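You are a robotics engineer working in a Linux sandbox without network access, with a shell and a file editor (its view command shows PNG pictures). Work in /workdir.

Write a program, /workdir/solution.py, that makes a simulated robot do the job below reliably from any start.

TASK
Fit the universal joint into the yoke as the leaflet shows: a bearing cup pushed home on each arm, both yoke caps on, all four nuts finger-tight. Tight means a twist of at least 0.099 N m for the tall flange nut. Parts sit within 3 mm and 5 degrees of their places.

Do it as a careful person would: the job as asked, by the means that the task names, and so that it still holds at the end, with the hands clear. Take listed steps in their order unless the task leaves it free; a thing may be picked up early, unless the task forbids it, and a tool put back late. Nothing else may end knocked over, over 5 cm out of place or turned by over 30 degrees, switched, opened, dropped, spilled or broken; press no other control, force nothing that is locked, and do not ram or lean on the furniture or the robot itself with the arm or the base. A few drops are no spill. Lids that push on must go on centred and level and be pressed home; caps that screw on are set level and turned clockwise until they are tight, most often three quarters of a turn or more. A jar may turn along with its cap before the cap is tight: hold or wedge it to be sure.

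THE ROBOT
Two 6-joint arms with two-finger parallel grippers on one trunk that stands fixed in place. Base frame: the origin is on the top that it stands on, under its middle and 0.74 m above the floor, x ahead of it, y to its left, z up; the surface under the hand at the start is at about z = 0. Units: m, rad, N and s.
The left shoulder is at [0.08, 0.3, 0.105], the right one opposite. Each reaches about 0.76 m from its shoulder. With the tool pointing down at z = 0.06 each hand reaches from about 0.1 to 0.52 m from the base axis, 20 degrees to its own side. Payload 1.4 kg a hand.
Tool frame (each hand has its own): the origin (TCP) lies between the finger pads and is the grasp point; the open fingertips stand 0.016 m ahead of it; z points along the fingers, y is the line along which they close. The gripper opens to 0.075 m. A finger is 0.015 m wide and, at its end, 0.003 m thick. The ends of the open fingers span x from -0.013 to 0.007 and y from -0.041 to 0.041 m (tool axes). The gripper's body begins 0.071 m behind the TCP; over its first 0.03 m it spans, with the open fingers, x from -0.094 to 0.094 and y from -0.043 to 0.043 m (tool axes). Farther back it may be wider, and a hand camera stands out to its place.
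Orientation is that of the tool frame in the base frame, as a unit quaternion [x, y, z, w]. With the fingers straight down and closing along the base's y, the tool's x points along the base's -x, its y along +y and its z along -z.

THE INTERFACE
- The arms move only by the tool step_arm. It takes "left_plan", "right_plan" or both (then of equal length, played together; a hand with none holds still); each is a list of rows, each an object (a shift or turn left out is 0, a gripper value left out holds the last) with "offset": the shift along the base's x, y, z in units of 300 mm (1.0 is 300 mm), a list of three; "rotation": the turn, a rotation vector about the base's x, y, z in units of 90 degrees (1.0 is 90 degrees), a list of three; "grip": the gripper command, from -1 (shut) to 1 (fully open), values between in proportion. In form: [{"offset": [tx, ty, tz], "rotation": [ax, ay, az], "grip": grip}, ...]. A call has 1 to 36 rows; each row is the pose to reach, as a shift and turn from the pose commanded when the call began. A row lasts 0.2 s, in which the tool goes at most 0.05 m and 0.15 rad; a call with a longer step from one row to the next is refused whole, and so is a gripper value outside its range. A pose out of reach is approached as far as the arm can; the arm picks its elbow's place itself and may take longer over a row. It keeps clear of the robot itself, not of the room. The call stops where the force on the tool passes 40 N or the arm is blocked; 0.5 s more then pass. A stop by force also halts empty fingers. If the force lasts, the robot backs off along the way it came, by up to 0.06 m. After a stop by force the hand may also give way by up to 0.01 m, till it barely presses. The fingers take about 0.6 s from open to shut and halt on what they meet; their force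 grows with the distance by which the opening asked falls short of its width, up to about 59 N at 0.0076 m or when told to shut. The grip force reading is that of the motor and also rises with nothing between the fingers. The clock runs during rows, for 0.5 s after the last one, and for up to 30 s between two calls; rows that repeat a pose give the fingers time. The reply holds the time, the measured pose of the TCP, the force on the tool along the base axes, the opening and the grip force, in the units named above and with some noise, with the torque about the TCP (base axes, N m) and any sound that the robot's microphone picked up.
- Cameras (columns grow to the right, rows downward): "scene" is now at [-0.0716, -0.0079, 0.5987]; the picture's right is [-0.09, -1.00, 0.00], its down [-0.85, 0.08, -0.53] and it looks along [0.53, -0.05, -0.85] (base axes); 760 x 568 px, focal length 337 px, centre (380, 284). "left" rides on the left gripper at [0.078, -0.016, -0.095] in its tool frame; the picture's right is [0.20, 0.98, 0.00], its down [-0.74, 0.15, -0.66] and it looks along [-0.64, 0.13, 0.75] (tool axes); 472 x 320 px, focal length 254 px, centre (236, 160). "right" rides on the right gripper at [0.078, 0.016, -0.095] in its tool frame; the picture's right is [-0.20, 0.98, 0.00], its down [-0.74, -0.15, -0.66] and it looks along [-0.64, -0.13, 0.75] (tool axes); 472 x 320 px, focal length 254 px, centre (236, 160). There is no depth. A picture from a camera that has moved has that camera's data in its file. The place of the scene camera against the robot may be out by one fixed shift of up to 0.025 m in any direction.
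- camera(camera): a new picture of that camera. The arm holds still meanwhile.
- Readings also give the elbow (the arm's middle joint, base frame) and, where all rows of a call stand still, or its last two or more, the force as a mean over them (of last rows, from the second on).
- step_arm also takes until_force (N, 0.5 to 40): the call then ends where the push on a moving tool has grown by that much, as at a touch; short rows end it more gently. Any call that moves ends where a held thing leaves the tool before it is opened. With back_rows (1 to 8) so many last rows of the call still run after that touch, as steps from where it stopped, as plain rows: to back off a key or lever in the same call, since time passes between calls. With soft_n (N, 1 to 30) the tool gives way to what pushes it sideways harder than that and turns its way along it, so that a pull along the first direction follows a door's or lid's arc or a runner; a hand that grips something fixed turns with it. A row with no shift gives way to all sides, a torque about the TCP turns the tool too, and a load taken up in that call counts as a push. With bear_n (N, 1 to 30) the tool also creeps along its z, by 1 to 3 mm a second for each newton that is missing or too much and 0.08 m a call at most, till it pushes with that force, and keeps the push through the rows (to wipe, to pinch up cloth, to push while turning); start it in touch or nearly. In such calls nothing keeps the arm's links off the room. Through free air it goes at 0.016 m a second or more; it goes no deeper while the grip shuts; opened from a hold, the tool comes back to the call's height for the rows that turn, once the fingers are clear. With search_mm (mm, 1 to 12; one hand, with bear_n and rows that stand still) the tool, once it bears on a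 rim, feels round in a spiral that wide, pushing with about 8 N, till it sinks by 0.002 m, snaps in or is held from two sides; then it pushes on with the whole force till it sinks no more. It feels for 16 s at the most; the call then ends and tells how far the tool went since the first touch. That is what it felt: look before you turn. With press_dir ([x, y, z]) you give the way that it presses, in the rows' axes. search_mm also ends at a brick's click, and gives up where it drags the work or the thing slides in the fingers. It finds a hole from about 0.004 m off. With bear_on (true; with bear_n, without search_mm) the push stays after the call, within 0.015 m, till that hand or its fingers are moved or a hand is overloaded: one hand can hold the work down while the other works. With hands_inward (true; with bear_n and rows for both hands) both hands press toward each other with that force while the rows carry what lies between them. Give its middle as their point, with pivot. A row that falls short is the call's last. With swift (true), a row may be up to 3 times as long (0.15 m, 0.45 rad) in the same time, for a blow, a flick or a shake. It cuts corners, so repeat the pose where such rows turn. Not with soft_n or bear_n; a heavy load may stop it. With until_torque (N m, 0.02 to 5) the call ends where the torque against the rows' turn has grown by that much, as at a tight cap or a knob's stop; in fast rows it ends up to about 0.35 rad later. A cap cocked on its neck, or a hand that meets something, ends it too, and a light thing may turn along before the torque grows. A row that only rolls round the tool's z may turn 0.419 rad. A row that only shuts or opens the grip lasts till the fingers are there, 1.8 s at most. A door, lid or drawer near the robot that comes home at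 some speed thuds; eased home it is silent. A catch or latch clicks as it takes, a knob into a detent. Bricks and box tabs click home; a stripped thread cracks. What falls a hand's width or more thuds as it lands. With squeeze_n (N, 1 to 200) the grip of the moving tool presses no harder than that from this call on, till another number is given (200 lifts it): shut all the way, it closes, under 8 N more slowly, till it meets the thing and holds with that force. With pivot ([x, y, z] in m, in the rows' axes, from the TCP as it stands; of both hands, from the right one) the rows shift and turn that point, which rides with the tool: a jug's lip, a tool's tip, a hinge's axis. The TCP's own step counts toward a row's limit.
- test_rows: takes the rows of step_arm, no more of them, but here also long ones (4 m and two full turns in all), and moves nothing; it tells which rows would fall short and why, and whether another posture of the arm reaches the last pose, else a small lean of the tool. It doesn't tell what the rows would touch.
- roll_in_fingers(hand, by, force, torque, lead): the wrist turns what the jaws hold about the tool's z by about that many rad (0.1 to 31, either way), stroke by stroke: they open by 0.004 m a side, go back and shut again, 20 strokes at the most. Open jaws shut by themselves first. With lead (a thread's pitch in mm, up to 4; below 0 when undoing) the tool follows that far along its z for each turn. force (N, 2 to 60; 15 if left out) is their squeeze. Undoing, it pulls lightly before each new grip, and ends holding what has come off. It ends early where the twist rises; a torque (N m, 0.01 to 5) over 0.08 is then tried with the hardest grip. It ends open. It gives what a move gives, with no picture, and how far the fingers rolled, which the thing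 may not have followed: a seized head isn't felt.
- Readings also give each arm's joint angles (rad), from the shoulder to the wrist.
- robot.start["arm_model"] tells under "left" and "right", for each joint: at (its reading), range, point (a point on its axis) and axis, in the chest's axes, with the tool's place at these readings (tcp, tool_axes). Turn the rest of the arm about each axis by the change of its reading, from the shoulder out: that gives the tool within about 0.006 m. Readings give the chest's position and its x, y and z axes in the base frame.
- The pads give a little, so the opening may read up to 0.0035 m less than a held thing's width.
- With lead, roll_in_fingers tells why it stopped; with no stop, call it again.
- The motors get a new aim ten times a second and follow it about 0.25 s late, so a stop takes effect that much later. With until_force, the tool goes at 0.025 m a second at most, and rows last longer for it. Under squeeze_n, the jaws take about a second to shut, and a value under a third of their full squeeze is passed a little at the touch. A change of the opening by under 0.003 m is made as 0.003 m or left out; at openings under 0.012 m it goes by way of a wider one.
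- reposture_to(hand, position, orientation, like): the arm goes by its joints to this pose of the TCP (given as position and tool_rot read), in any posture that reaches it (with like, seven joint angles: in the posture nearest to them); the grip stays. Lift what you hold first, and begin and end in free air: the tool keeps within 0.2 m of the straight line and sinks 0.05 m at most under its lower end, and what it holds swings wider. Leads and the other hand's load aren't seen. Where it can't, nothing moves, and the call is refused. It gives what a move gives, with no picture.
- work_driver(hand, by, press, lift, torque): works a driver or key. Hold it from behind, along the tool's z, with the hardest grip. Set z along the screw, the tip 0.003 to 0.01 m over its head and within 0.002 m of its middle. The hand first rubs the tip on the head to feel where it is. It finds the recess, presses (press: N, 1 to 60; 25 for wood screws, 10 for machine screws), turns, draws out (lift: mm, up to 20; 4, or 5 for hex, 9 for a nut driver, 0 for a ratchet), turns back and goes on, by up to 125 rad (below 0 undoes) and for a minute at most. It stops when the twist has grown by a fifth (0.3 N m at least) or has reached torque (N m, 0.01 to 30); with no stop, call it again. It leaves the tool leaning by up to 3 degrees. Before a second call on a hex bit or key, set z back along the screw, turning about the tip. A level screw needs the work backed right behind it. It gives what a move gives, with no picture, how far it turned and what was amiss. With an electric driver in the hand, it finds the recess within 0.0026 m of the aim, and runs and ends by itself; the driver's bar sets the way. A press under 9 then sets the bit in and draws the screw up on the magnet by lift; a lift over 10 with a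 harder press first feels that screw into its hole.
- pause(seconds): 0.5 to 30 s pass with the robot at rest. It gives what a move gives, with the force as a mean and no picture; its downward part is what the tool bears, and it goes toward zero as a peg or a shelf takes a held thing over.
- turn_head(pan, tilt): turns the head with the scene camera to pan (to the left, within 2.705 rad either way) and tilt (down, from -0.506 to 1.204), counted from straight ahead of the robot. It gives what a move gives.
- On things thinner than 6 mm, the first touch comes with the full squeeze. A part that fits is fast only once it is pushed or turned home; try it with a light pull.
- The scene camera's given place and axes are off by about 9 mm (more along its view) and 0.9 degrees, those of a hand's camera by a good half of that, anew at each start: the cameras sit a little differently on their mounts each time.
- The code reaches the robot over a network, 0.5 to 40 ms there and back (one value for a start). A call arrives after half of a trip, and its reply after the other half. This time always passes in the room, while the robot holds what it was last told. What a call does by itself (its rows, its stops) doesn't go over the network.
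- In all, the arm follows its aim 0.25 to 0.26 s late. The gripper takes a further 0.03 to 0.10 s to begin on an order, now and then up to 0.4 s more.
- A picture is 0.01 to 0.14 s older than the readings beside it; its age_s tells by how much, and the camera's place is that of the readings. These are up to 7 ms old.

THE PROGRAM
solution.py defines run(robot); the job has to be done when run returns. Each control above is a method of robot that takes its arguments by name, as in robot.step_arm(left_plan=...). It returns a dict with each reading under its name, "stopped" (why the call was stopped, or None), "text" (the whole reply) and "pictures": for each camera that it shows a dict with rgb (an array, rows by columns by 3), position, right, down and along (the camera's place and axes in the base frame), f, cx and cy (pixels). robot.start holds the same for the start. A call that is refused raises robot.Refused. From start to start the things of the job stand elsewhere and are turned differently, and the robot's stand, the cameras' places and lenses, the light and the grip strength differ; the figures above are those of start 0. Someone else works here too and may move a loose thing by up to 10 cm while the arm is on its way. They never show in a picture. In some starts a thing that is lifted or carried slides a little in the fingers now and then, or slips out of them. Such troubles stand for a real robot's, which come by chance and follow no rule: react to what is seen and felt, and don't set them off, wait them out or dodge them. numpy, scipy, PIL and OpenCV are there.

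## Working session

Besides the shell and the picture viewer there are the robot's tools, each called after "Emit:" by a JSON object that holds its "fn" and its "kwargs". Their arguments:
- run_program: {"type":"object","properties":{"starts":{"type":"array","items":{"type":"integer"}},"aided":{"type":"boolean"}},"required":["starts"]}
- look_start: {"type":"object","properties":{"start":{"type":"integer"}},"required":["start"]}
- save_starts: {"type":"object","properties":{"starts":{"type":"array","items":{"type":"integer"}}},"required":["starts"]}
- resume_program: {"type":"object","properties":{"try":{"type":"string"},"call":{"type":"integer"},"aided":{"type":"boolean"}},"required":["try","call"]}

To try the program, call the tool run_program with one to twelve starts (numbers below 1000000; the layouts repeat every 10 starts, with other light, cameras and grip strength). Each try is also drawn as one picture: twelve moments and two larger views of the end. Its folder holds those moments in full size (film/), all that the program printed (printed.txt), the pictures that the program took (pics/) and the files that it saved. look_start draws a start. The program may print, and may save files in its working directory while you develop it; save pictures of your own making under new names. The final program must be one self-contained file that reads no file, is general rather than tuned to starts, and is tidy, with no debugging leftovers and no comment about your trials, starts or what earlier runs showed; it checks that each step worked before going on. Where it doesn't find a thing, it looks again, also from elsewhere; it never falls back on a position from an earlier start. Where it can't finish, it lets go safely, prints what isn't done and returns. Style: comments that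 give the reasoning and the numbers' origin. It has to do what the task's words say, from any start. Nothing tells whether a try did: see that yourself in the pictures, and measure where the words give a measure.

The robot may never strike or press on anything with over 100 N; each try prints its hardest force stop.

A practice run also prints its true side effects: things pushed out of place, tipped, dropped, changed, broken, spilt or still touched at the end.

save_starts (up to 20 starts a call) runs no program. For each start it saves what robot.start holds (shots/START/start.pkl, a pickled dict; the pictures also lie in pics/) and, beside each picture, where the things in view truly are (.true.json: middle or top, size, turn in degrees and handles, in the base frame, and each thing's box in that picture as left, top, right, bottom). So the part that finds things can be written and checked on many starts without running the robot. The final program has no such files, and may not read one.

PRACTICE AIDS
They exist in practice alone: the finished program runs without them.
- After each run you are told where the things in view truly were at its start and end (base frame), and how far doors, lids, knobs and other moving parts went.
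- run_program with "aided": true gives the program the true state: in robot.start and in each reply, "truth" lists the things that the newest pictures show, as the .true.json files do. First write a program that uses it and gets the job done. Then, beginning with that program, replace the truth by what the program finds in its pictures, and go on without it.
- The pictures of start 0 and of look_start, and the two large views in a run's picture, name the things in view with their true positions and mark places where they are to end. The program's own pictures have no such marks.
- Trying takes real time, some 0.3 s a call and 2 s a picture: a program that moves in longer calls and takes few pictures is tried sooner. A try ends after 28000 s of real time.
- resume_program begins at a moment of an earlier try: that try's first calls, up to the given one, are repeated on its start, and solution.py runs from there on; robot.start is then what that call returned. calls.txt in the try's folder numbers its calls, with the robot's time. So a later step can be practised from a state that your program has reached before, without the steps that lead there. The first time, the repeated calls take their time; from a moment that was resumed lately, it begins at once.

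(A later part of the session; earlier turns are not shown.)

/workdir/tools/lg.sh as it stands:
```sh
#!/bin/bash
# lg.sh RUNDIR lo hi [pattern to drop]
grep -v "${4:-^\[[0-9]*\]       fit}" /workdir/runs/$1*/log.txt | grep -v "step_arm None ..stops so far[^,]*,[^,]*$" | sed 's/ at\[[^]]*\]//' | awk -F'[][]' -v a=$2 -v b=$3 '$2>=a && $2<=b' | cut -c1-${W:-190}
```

```bash
cd /workdir; W=215 tools/lg.sh 039_start20 100 250 | grep -v "open_to\|glide\|locate merit\|relocate\|identify\|take_in\|travel" | cut -c1-175 | head -130
```

```text
[100]    press ->  (0.0s) 2.0N miss[2.1 0.2 -2.5 -0.4 -0.5 -0.1] w=25.7 g=46.4 F=[2.7, -2.7, -1.3] M=[0.0, -0.09, 0.02]
[101]    watch ->  (0.3s) held[0.8 -0.1 -0.9 0.2 -0.8 -0.2] off seat[-13.6 -1.8 -0.7] truth [1 -1 3] y45.0 t91
[102]    press ->  (0.0s) 4.0N miss[1.4 0.2 -1.9 -0.2 -0.5 -0.2] w=25.7 g=46.4 F=[-0.9, -1.7, -1.5] M=[-0.04, -0.15, -0.05]
[103]    watch ->  (0.3s) held[0.9 -0.1 -0.9 0.2 -0.9 -0.2] off seat[-13.5 -1.4 0.2] truth [2 -1 4] y45.0 t91
[103] < work_in 0.0135
[104] > line_up Choice(1.1 right w=None short=0.009000000000000001  place[0.0 0.0 0.0 0.0 0.0 0.0]) [0.0 0.0 -0.9] [-1.8 -0.1 21.3 168.4 0.1 63.5] t=212.2 real=243
[105]    watch ->  (0.3s) held[1.1 -0.0 -1.0 0.1 -0.8 -0.1] off seat[-23.5 -3.4 2.8] truth [1 -2 3] y45.0 t92
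[107]    watch ->  (0.6s) held[1.2 -0.0 -1.2 0.2 -0.8 -0.2] off seat[-23.0 0.9 -0.1] truth [1 -1 3] y45.0 t92
[109]    watch ->  (0.3s) held[1.0 -0.0 -1.0 0.1 -0.8 -0.2] off seat[-24.4 0.7 -1.6] truth [1 -1 3] y45.0 t91
[111]    watch ->  (0.3s) held[0.9 -0.0 -0.8 0.2 -0.8 -0.2] off seat[-19.2 1.6 -1.2] truth [2 -1 4] y46.0 t91
[113]    watch ->  (0.2s) held[0.9 -0.0 -0.9 0.2 -0.7 -0.3] off seat[-20.3 -0.3 -0.8] truth [1 -2 3] y45.0 t91
[113] > work_in Choice(1.1 right w=None short=0.009000000000000001  place[0.0 0.0 0.0 0.0 0.0 0.0]) [0.0 0.0 -0.9] t=218.3 real=253
[114]    press ->  (0.0s) 0.0N miss[2.4 0.1 -0.9 0.6 -0.2 -0.5] w=25.7 g=46.4 F=[-1.7, -0.9, -2.1] M=[0.03, -0.09, 0.03]
[115]    watch ->  (0.2s) held[0.9 -0.0 -0.9 0.1 -0.9 -0.1] off seat[-14.7 -2.0 -2.0] truth [1 -2 4] y44.0 t91
[116]    press ->  (0.0s) 0.0N miss[3.7 -1.3 -3.1 0.2 -1.1 -0.4] w=25.7 g=46.2 F=[-0.5, -2.5, 0.7] M=[0.03, -0.12, -0.04]
[117]    watch ->  (0.3s) held[1.1 -0.1 -1.1 0.2 -0.9 -0.2] off seat[-12.8 -2.1 -3.7] truth [2 -1 3] y45.0 t91
[118]    press ->  (0.0s) 2.0N miss[2.0 0.2 -0.9 0.3 -0.3 -0.9] w=25.7 g=46.1 F=[-3.0, -1.6, -0.6] M=[0.05, -0.07, -0.06]
[119]    watch ->  (0.3s) held[1.0 -0.1 -1.0 0.2 -0.9 -0.2] off seat[-13.2 -2.0 -2.1] truth [1 -1 4] y44.0 t91
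[120]    press ->  (0.0s) 4.0N miss[1.6 0.5 -0.6 0.6 -0.1 -1.0] w=25.7 g=45.9 F=[2.9, -2.2, -2.0] M=[-0.02, -0.08, -0.04]
[121]    watch ->  (0.5s) held[1.0 -0.0 -0.9 0.1 -0.9 -0.2] off seat[-13.2 -1.6 -1.8] truth [2 -2 4] y44.0 t91
[121] < work_in 0.0132
[122] > line_up Choice(1.1 right w=None short=0.009000000000000001  place[0.0 0.0 0.0 0.0 0.0 0.0]) [-0.0 -0.0 3.9] [-1.8 -0.1 21.3 168.4 0.1 63.5] t=240.6 real=281
[123]    watch ->  (0.5s) held[0.9 -0.0 -0.7 0.1 -0.7 -0.1] off seat[-26.1 -2.5 0.3] truth [2 -1 3] y45.0 t91
[125]    watch ->  (0.3s) held[0.8 0.0 -0.6 0.1 -0.7 -0.1] off seat[-25.6 0.3 2.4] truth [1 -1 3] y45.0 t91
[127]    watch ->  (0.3s) held[0.9 -0.1 -0.8 0.2 -0.7 -0.2] off seat[-22.3 0.7 5.1] truth [2 -1 4] y46.0 t91
[129]    watch ->  (0.3s) held[0.9 -0.0 -0.7 0.1 -0.7 -0.2] off seat[-20.0 2.4 3.8] truth [2 -1 4] y45.0 t91
[131]    watch ->  (0.3s) held[1.0 -0.0 -0.8 0.2 -0.7 -0.2] off seat[-19.9 0.5 3.7] truth [1 -1 3] y45.0 t91
[131] > work_in Choice(1.1 right w=None short=0.009000000000000001  place[0.0 0.0 0.0 0.0 0.0 0.0]) [-0.0 -0.0 3.9] t=246.6 real=290
[132]    press ->  (0.0s) 0.0N miss[1.8 0.5 -1.8 -0.0 -0.3 -0.2] w=25.7 g=46.2 F=[-1.9, 0.4, -1.7] M=[-0.01, -0.05, 0.05]
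[133]    watch ->  (0.3s) held[1.0 -0.1 -0.9 0.2 -0.9 -0.2] off seat[-13.8 -1.5 2.1] truth [1 -1 4] y45.0 t91
[134]    press ->  (0.0s) 0.0N miss[4.5 -1.3 -5.2 -0.6 -1.7 0.4] w=25.7 g=46.3 F=[-1.1, -2.0, -1.6] M=[-0.02, -0.08, 0.01]
[135]    watch ->  (0.3s) held[1.0 -0.0 -0.9 0.1 -0.9 -0.1] off seat[-12.8 -2.4 -2.1] truth [1 -1 4] y45.0 t89
[136]    press ->  (0.0s) 2.0N miss[1.7 -0.1 -2.5 -0.6 -0.7 -0.3] w=25.7 g=46.3 F=[0.3, -2.2, 0.1] M=[-0.07, -0.08, -0.01]
[137]    watch ->  (0.3s) held[1.0 -0.1 -0.8 0.1 -1.0 -0.1] off seat[-13.4 -1.1 0.9] truth [2 -1 4] y45.0 t90
[138]    press ->  (0.0s) 4.0N miss[1.9 0.6 -1.0 -0.2 -0.3 -0.4] w=25.7 g=46.5 F=[-1.1, -2.6, -2.2] M=[-0.06, -0.17, -0.04]
[139]    watch ->  (0.3s) held[0.9 -0.0 -0.6 0.1 -0.9 -0.1] off seat[-13.6 -2.0 2.5] truth [1 -2 3] y45.0 t90
[139] < work_in 0.0136
[140] > line_up Choice(1.1 right w=None short=0.009000000000000001  place[0.0 0.0 0.0 0.0 0.0 0.0]) [0.0 0.0 -2.5] [-1.8 -0.1 21.3 168.4 0.1 63.5] t=268.7 real=317
[141]    watch ->  (0.5s) held[0.9 -0.1 -0.5 0.1 -0.6 -0.1] off seat[-24.9 -4.0 3.9] truth [1 -1 4] y45.0 t91
[143]    watch ->  (0.3s) held[0.8 -0.0 -0.4 0.1 -0.7 -0.1] off seat[-23.9 1.8 -2.9] truth [1 -2 4] y45.0 t91
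[145]    watch ->  (0.3s) held[0.9 -0.0 -0.5 0.1 -0.8 -0.1] off seat[-23.7 1.2 -2.2] truth [1 -1 4] y45.0 t90
[147]    watch ->  (0.3s) held[0.9 -0.0 -0.5 0.2 -0.7 -0.2] off seat[-20.1 -0.2 -2.5] truth [2 -2 3] y46.0 t90
[147] > work_in Choice(1.1 right w=None short=0.009000000000000001  place[0.0 0.0 0.0 0.0 0.0 0.0]) [0.0 0.0 -2.5] t=273.4 real=325
[148]    press ->  (0.0s) 0.0N miss[2.3 -1.5 -1.3 -0.2 -1.5 0.7] w=25.7 g=46.3 F=[5.1, -5.3, 3.9] M=[-0.02, 0.02, 0.06]
[149]    watch ->  (0.3s) held[0.8 -0.0 -0.6 0.2 -0.9 -0.2] off seat[-17.3 -0.6 -4.0] truth [1 -1 4] y46.0 t89
[150]    press ->  (0.0s) 2.0N miss[-0.7 2.3 1.3 0.3 0.2 -0.3] w=25.7 g=46.6 F=[2.2, -0.8, -0.3] M=[0.0, -0.03, 0.03]
[151]    watch ->  (0.3s) held[0.9 -0.1 -0.7 0.2 -0.9 -0.2] off seat[-13.3 -1.3 -1.3] truth [2 -1 4] y45.0 t91
[152]    press ->  (0.0s) 2.0N miss[2.7 -0.1 -1.6 0.4 -1.2 -0.1] w=25.7 g=45.7 F=[4.7, -5.7, 1.7] M=[0.04, -0.08, 0.04]
[153]    watch ->  (0.2s) held[0.9 -0.0 -0.7 0.2 -0.9 -0.2] off seat[-12.6 -2.1 -3.9] truth [2 -1 4] y45.0 t90
[154]    press ->  (0.0s) 4.0N miss[1.9 0.6 -1.1 0.2 -0.9 -0.2] w=25.7 g=45.9 F=[-0.5, -2.6, -0.8] M=[0.01, -0.13, -0.06]
[155]    watch ->  (0.3s) held[0.9 -0.1 -0.8 0.2 -0.9 -0.2] off seat[-12.6 -2.1 -4.0] truth [2 -1 4] y45.0 t91
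[155] < work_in 0.0126
[156] PRINT Working on the cup of the first saddle: the cup of the first saddle does not go in.
[156] > put t=295.4 real=353
[157]    watch ->  (0.3s) held[1.0 -0.0 -0.9 0.1 -0.8 -0.1] off seat[-24.3 -2.6 -1.7] truth [1 -1 3] y45.0 t91
[157]    put -> Choice(3.3 right w=None short=0.009000000000000001  place[0.0 0.0 0.0 0.0 0.0 0.0]) (0.0s) 
[157] > insert Choice(3.3 right w=None short=0.009000000000000001  place[0.0 0.0 0.0 0.0 0.0 0.0]) t=295.4 real=356
[158] > line_up Choice(3.3 right w=None short=0.009000000000000001  place[0.0 0.0 0.0 0.0 0.0 0.0]) [0.0 0.0 0.7] [-0.8 -0.0 20.4 -168.0 0.3 -64.6] t=298.3 real=357
[159]    watch ->  (0.2s) held[0.9 -0.0 -0.6 0.1 -0.5 -0.1] off seat[-28.4 -3.6 -1.9] truth [1 -1 4] y46.0 t91
[161]    watch ->  (0.2s) held[0.8 -0.0 -0.6 0.1 -0.7 -0.1] off seat[-24.9 0.5 -1.2] truth [2 -1 4] y46.0 t91
[163]    watch ->  (0.3s) held[0.9 -0.0 -0.8 0.2 -0.7 -0.2] off seat[-20.5 2.0 1.3] truth [1 -1 3] y46.0 t91
[165]    watch ->  (0.2s) held[0.9 -0.0 -0.7 0.2 -0.8 -0.2] off seat[-20.4 1.0 0.4] truth [1 -2 3] y45.0 t91
[167]    watch ->  (0.5s) held[0.9 -0.0 -0.7 0.3 -0.7 -0.3] off seat[-20.8 -1.1 1.2] truth [1 -1 3] y45.0 t90
[169]    watch ->  (0.2s) held[0.8 0.0 -0.6 0.2 -0.8 -0.3] off seat[-19.8 -0.6 0.9] truth [2 -1 4] y45.0 t91
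[169] > work_in Choice(3.3 right w=None short=0.009000000000000001  place[0.0 0.0 0.0 0.0 0.0 0.0]) [0.0 0.0 0.7] t=305.7 real=369
[170]    press ->  (0.0s) 0.0N miss[1.2 0.8 -0.5 0.2 -0.0 -0.2] w=25.7 g=46.4 F=[-1.4, 0.4, -1.5] M=[0.01, -0.07, 0.03]
[171]    watch ->  (0.2s) held[0.8 -0.1 -0.7 0.2 -0.9 -0.2] off seat[-13.5 -1.3 -0.2] truth [2 -1 4] y45.0 t91
[172]    press ->  (0.0s) 0.0N miss[3.8 -1.2 -4.1 -0.2 -1.7 0.2] w=25.7 g=45.7 F=[1.7, -2.8, -0.1] M=[-0.02, -0.02, -0.01]
[173]    watch ->  (0.3s) held[0.9 -0.1 -0.8 0.2 -0.8 -0.2] off seat[-12.7 -2.1 -3.4] truth [2 -1 3] y45.0 t89
[174]    press ->  (0.0s) 2.0N miss[1.8 0.6 -3.0 0.0 -0.6 -0.5] w=25.7 g=46.4 F=[1.7, -1.5, -2.1] M=[0.02, -0.12, -0.09]
[175]    watch ->  (0.3s) held[1.0 -0.1 -0.9 0.2 -0.9 -0.2] off seat[-12.8 -2.0 -2.8] truth [2 -1 4] y45.0 t90
[176]    press ->  (0.0s) 4.0N miss[1.5 0.8 -1.7 -0.1 -0.4 0.0] w=25.7 g=45.7 F=[2.7, -4.8, -2.2] M=[0.02, -0.12, -0.05]
[177]    watch ->  (0.3s) held[1.0 -0.1 -0.8 0.1 -0.9 -0.2] off seat[-12.8 -1.6 -1.2] truth [1 -1 4] y45.0 t90
[177] < work_in 0.0128
[178] > line_up Choice(3.3 right w=None short=0.009000000000000001  place[0.0 0.0 0.0 0.0 0.0 0.0]) [-0.0 -0.0 2.3] [-0.8 -0.0 20.4 -168.0 0.3 -64.6] t=327.8 real=396
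[179]    watch ->  (0.5s) held[1.0 -0.0 -0.8 0.1 -0.7 -0.1] off seat[-24.0 -1.4 1.8] truth [1 -2 4] y45.0 t91
[181]    watch ->  (0.2s) held[1.1 -0.0 -0.8 0.1 -0.8 -0.1] off seat[-23.3 -0.0 2.4] truth [1 -1 3] y45.0 t91
[183]    watch ->  (0.3s) held[1.1 -0.1 -0.9 0.1 -0.7 -0.1] off seat[-22.8 0.4 2.9] truth [1 -1 4] y46.0 t90
[185]    watch ->  (0.3s) held[0.9 0.0 -0.7 0.1 -0.7 -0.1] off seat[-20.1 0.8 1.4] truth [1 -1 3] y46.0 t90
[187]    watch ->  (0.3s) held[0.9 -0.0 -0.6 0.2 -0.8 -0.2] off seat[-20.2 0.3 1.3] truth [1 -1 3] y45.0 t90
[189]    watch ->  (0.3s) held[0.9 -0.0 -0.6 0.1 -0.7 -0.2] off seat[-19.6 0.1 1.7] truth [1 -1 4] y45.0 t90
[189] > work_in Choice(3.3 right w=None short=0.009000000000000001  place[0.0 0.0 0.0 0.0 0.0 0.0]) [-0.0 -0.0 2.3] t=335.3 real=407
[190]    press ->  (0.0s) 0.0N miss[-0.1 0.3 0.9 0.1 -0.0 -0.3] w=25.7 g=45.7 F=[2.3, -0.5, 0.7] M=[-0.05, 0.02, 0.01]
[191]    watch ->  (0.3s) held[0.9 -0.1 -0.7 0.1 -0.8 -0.1] off seat[-13.8 -0.1 3.5] truth [1 -1 3] y45.0 t90
[192]    press ->  (0.0s) 0.0N miss[4.7 -1.9 -4.5 -0.3 -1.9 0.3] w=25.7 g=46.2 F=[-2.1, -0.5, -1.3] M=[0.03, -0.1, 0.06]
[193]    watch ->  (0.3s) held[1.0 -0.0 -0.7 0.1 -0.9 -0.1] off seat[-12.6 -2.2 -2.6] truth [2 -1 3] y46.0 t89
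[194]    press ->  (0.0s) 2.0N miss[1.5 -0.3 -0.8 -0.1 -0.3 -0.3] w=25.7 g=46.3 F=[2.1, -1.5, -1.7] M=[-0.1, -0.07, -0.03]
[195]    watch ->  (0.3s) held[0.9 -0.1 -0.7 0.1 -0.9 -0.1] off seat[-13.4 -1.0 0.8] truth [2 -1 4] y45.0 t90
[196]    press ->  (0.0s) 4.0N miss[1.1 -0.1 -0.2 0.1 -0.2 -0.5] w=25.7 g=45.8 F=[0.0, -3.9, -1.9] M=[-0.02, -0.13, -0.03]
[197]    watch ->  (0.3s) held[0.9 -0.1 -0.5 0.0 -0.8 -0.0] off seat[-13.4 -0.3 2.1] truth [1 -1 4] y45.0 t90
[197] < work_in 0.0134
[198] > line_up Choice(3.3 right w=None short=0.009000000000000001  place[0.0 0.0 0.0 0.0 0.0 0.0]) [0.0 0.0 -0.9] [-0.8 -0.0 20.4 -168.0 0.3 -64.6] t=357.4 real=433
[199]    watch ->  (0.3s) held[1.0 -0.1 -0.6 0.1 -0.7 -0.1] off seat[-25.3 -2.9 4.5] truth [2 -1 3] y45.0 t91
[201]    watch ->  (0.6s) held[1.0 -0.1 -0.6 0.1 -0.6 -0.1] off seat[-23.8 2.1 -1.3] truth [1 -1 4] y45.0 t90
[203]    watch ->  (0.3s) held[1.2 -0.0 -0.7 0.0 -0.8 -0.1] off seat[-22.5 0.5 -0.6] truth [1 -1 3] y46.0 t90
[205]    watch ->  (0.3s) held[1.1 -0.1 -0.7 0.1 -0.6 -0.1] off seat[-20.8 -0.5 -1.2] truth [2 -1 3] y46.0 t89
[205] > work_in Choice(3.3 right w=None short=0.009000000000000001  place[0.0 0.0 0.0 0.0 0.0 0.0]) [0.0 0.0 -0.9] t=362.1 real=441
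[206]    press ->  (0.0s) 0.0N miss[2.5 -1.2 -2.4 -0.2 -1.4 0.1] w=25.7 g=46.6 F=[0.0, -3.5, 0.5] M=[0.07, -0.01, 0.04]
[207]    watch ->  (0.6s) held[0.8 0.0 -0.5 0.2 -0.8 -0.2] off seat[-17.2 -1.2 -3.7] truth [1 -1 3] y46.0 t89
[208]    press ->  (0.0s) 2.0N miss[-0.7 1.8 2.2 0.4 0.8 -0.6] w=25.7 g=45.9 F=[-2.7, -0.7, -0.8] M=[0.0, -0.07, -0.01]
[209]    watch ->  (0.3s) held[0.9 -0.1 -0.7 0.1 -0.9 -0.1] off seat[-13.6 -0.7 1.6] truth [2 -2 3] y44.0 t91
[210]    press ->  (0.0s) 2.0N miss[2.4 -0.0 -1.6 0.2 -0.7 -0.5] w=25.7 g=46.4 F=[3.1, -4.2, -1.3] M=[0.0, 0.0, 0.02]
[211]    watch ->  (0.3s) held[0.8 -0.0 -0.5 0.1 -1.0 -0.2] off seat[-12.6 -1.9 -2.8] truth [2 -1 4] y45.0 t90
[212]    press ->  (0.0s) 4.0N miss[1.6 0.5 -1.4 -0.1 -0.6 -0.5] w=25.7 g=46.5 F=[-0.5, -3.3, -1.1] M=[0.04, -0.15, -0.01]
[213]    watch ->  (0.3s) held[0.8 -0.1 -0.5 0.1 -0.9 -0.1] off seat[-12.5 -1.8 -2.6] truth [2 -1 3] y45.0 t90
[213] < work_in 0.0125
[214] > line_up Choice(3.3 right w=None short=0.009000000000000001  place[0.0 0.0 0.0 0.0 0.0 0.0]) [-0.0 -0.0 3.9] [-0.8 -0.0 20.4 -168.0 0.3 -64.6] t=384.6 real=466
[215]    watch ->  (0.3s) held[0.9 -0.0 -0.5 0.1 -0.6 -0.1] off seat[-25.6 -2.2 -1.4] truth [1 -1 4] y45.0 t90
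[217]    watch ->  (0.6s) held[0.8 -0.1 -0.4 0.0 -0.6 -0.0] off seat[-24.5 0.1 3.7] truth [2 -1 4] y45.0 t90
[219]    watch ->  (0.3s) held[0.9 -0.1 -0.5 0.1 -0.6 -0.1] off seat[-21.9 1.1 4.7] truth [1 -1 4] y46.0 t90
[221]    watch ->  (0.3s) held[0.9 -0.1 -0.5 0.1 -0.8 -0.1] off seat[-19.5 2.0 3.6] truth [1 -1 4] y46.0 t90
[223]    watch ->  (0.3s) held[0.9 -0.1 -0.6 0.2 -0.7 -0.2] off seat[-20.0 -0.2 3.3] truth [2 -1 3] y45.0 t90
[223] > work_in Choice(3.3 right w=None short=0.009000000000000001  place[0.0 0.0 0.0 0.0 0.0 0.0]) [-0.0 -0.0 3.9] t=390.9 real=475
[224]    press ->  (0.0s) 0.0N miss[0.3 0.8 -0.0 -0.2 -0.2 -0.2] w=25.7 g=46.1 F=[3.6, -0.1, -0.5] M=[-0.01, 0.0, 0.0]
[225]    watch ->  (0.3s) held[1.0 -0.1 -0.7 0.1 -0.8 -0.1] off seat[-13.5 -0.6 3.6] truth [2 -2 3] y45.0 t90
[226]    press ->  (0.0s) 0.0N miss[4.4 -1.7 -3.7 -0.3 -1.8 0.4] w=25.7 g=46.5 F=[2.6, -1.5, -2.0] M=[0.02, -0.09, 0.01]
[227]    watch ->  (0.3s) held[0.8 -0.1 -0.4 0.1 -0.9 -0.1] off seat[-12.9 -2.1 -0.4] truth [1 -1 3] y46.0 t88
[228]    press ->  (0.0s) 2.0N miss[2.0 0.5 -2.1 -0.4 -0.6 -0.0] w=25.7 g=46.2 F=[-0.5, -1.5, -2.2] M=[-0.07, -0.14, 0.01]
[229]    watch ->  (0.3s) held[0.8 -0.1 -0.4 0.1 -0.9 -0.1] off seat[-13.2 -1.6 1.3] truth [2 -1 3] y45.0 t89
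[230]    press ->  (0.0s) 4.0N miss[2.0 0.8 0.9 0.0 -0.7 -0.3] w=25.7 g=46.4 F=[-0.5, -3.3, -1.3] M=[-0.02, -0.17, -0.07]
[231]    watch ->  (0.6s) held[0.0 -0.0 0.0 -0.1 0.0 0.1] off seat[-11.8 -1.0 -1.9] truth [2 -2 11] y45.0 t89
[232]    press ->  (0.0s) 4.0N miss[0.7 0.2 0.3 0.2 -0.3 -0.1] w=25.7 g=46.4 F=[1.0, -4.1, -1.8] M=[-0.06, -0.13, 0.01]
[233]    watch ->  (0.6s) held[0.6 -0.1 -0.3 0.0 1.3 -0.0] off seat[-10.9 -0.4 4.6] truth [3 -2 9] y46.0 t86
[233] < work_in 0.0109
[234]    press ->  (0.0s) 0.5N miss[2.3 0.2 -0.7 -0.0 -0.5 0.2] w=25.7 g=46.4 F=[-2.9, 0.0, -0.3] M=[-0.05, -0.05, 0.0]
[236] > finish t=421.2 real=510
[236] > check t=421.2 real=510
[236] > visit [255.2 -147.9 78.3] cup[265.7 -155.1 70.1 0.7 -1.1 135.8] truth [79 -62 -61] y109.0 t0 [714.6 -699.5 0.0] t=421.2 real=510
[239]       through 0.67 score -0.01 along 0.05
[239]    measure ->  (0.1s) truth [88 -69 -57] y109.0 t0
```

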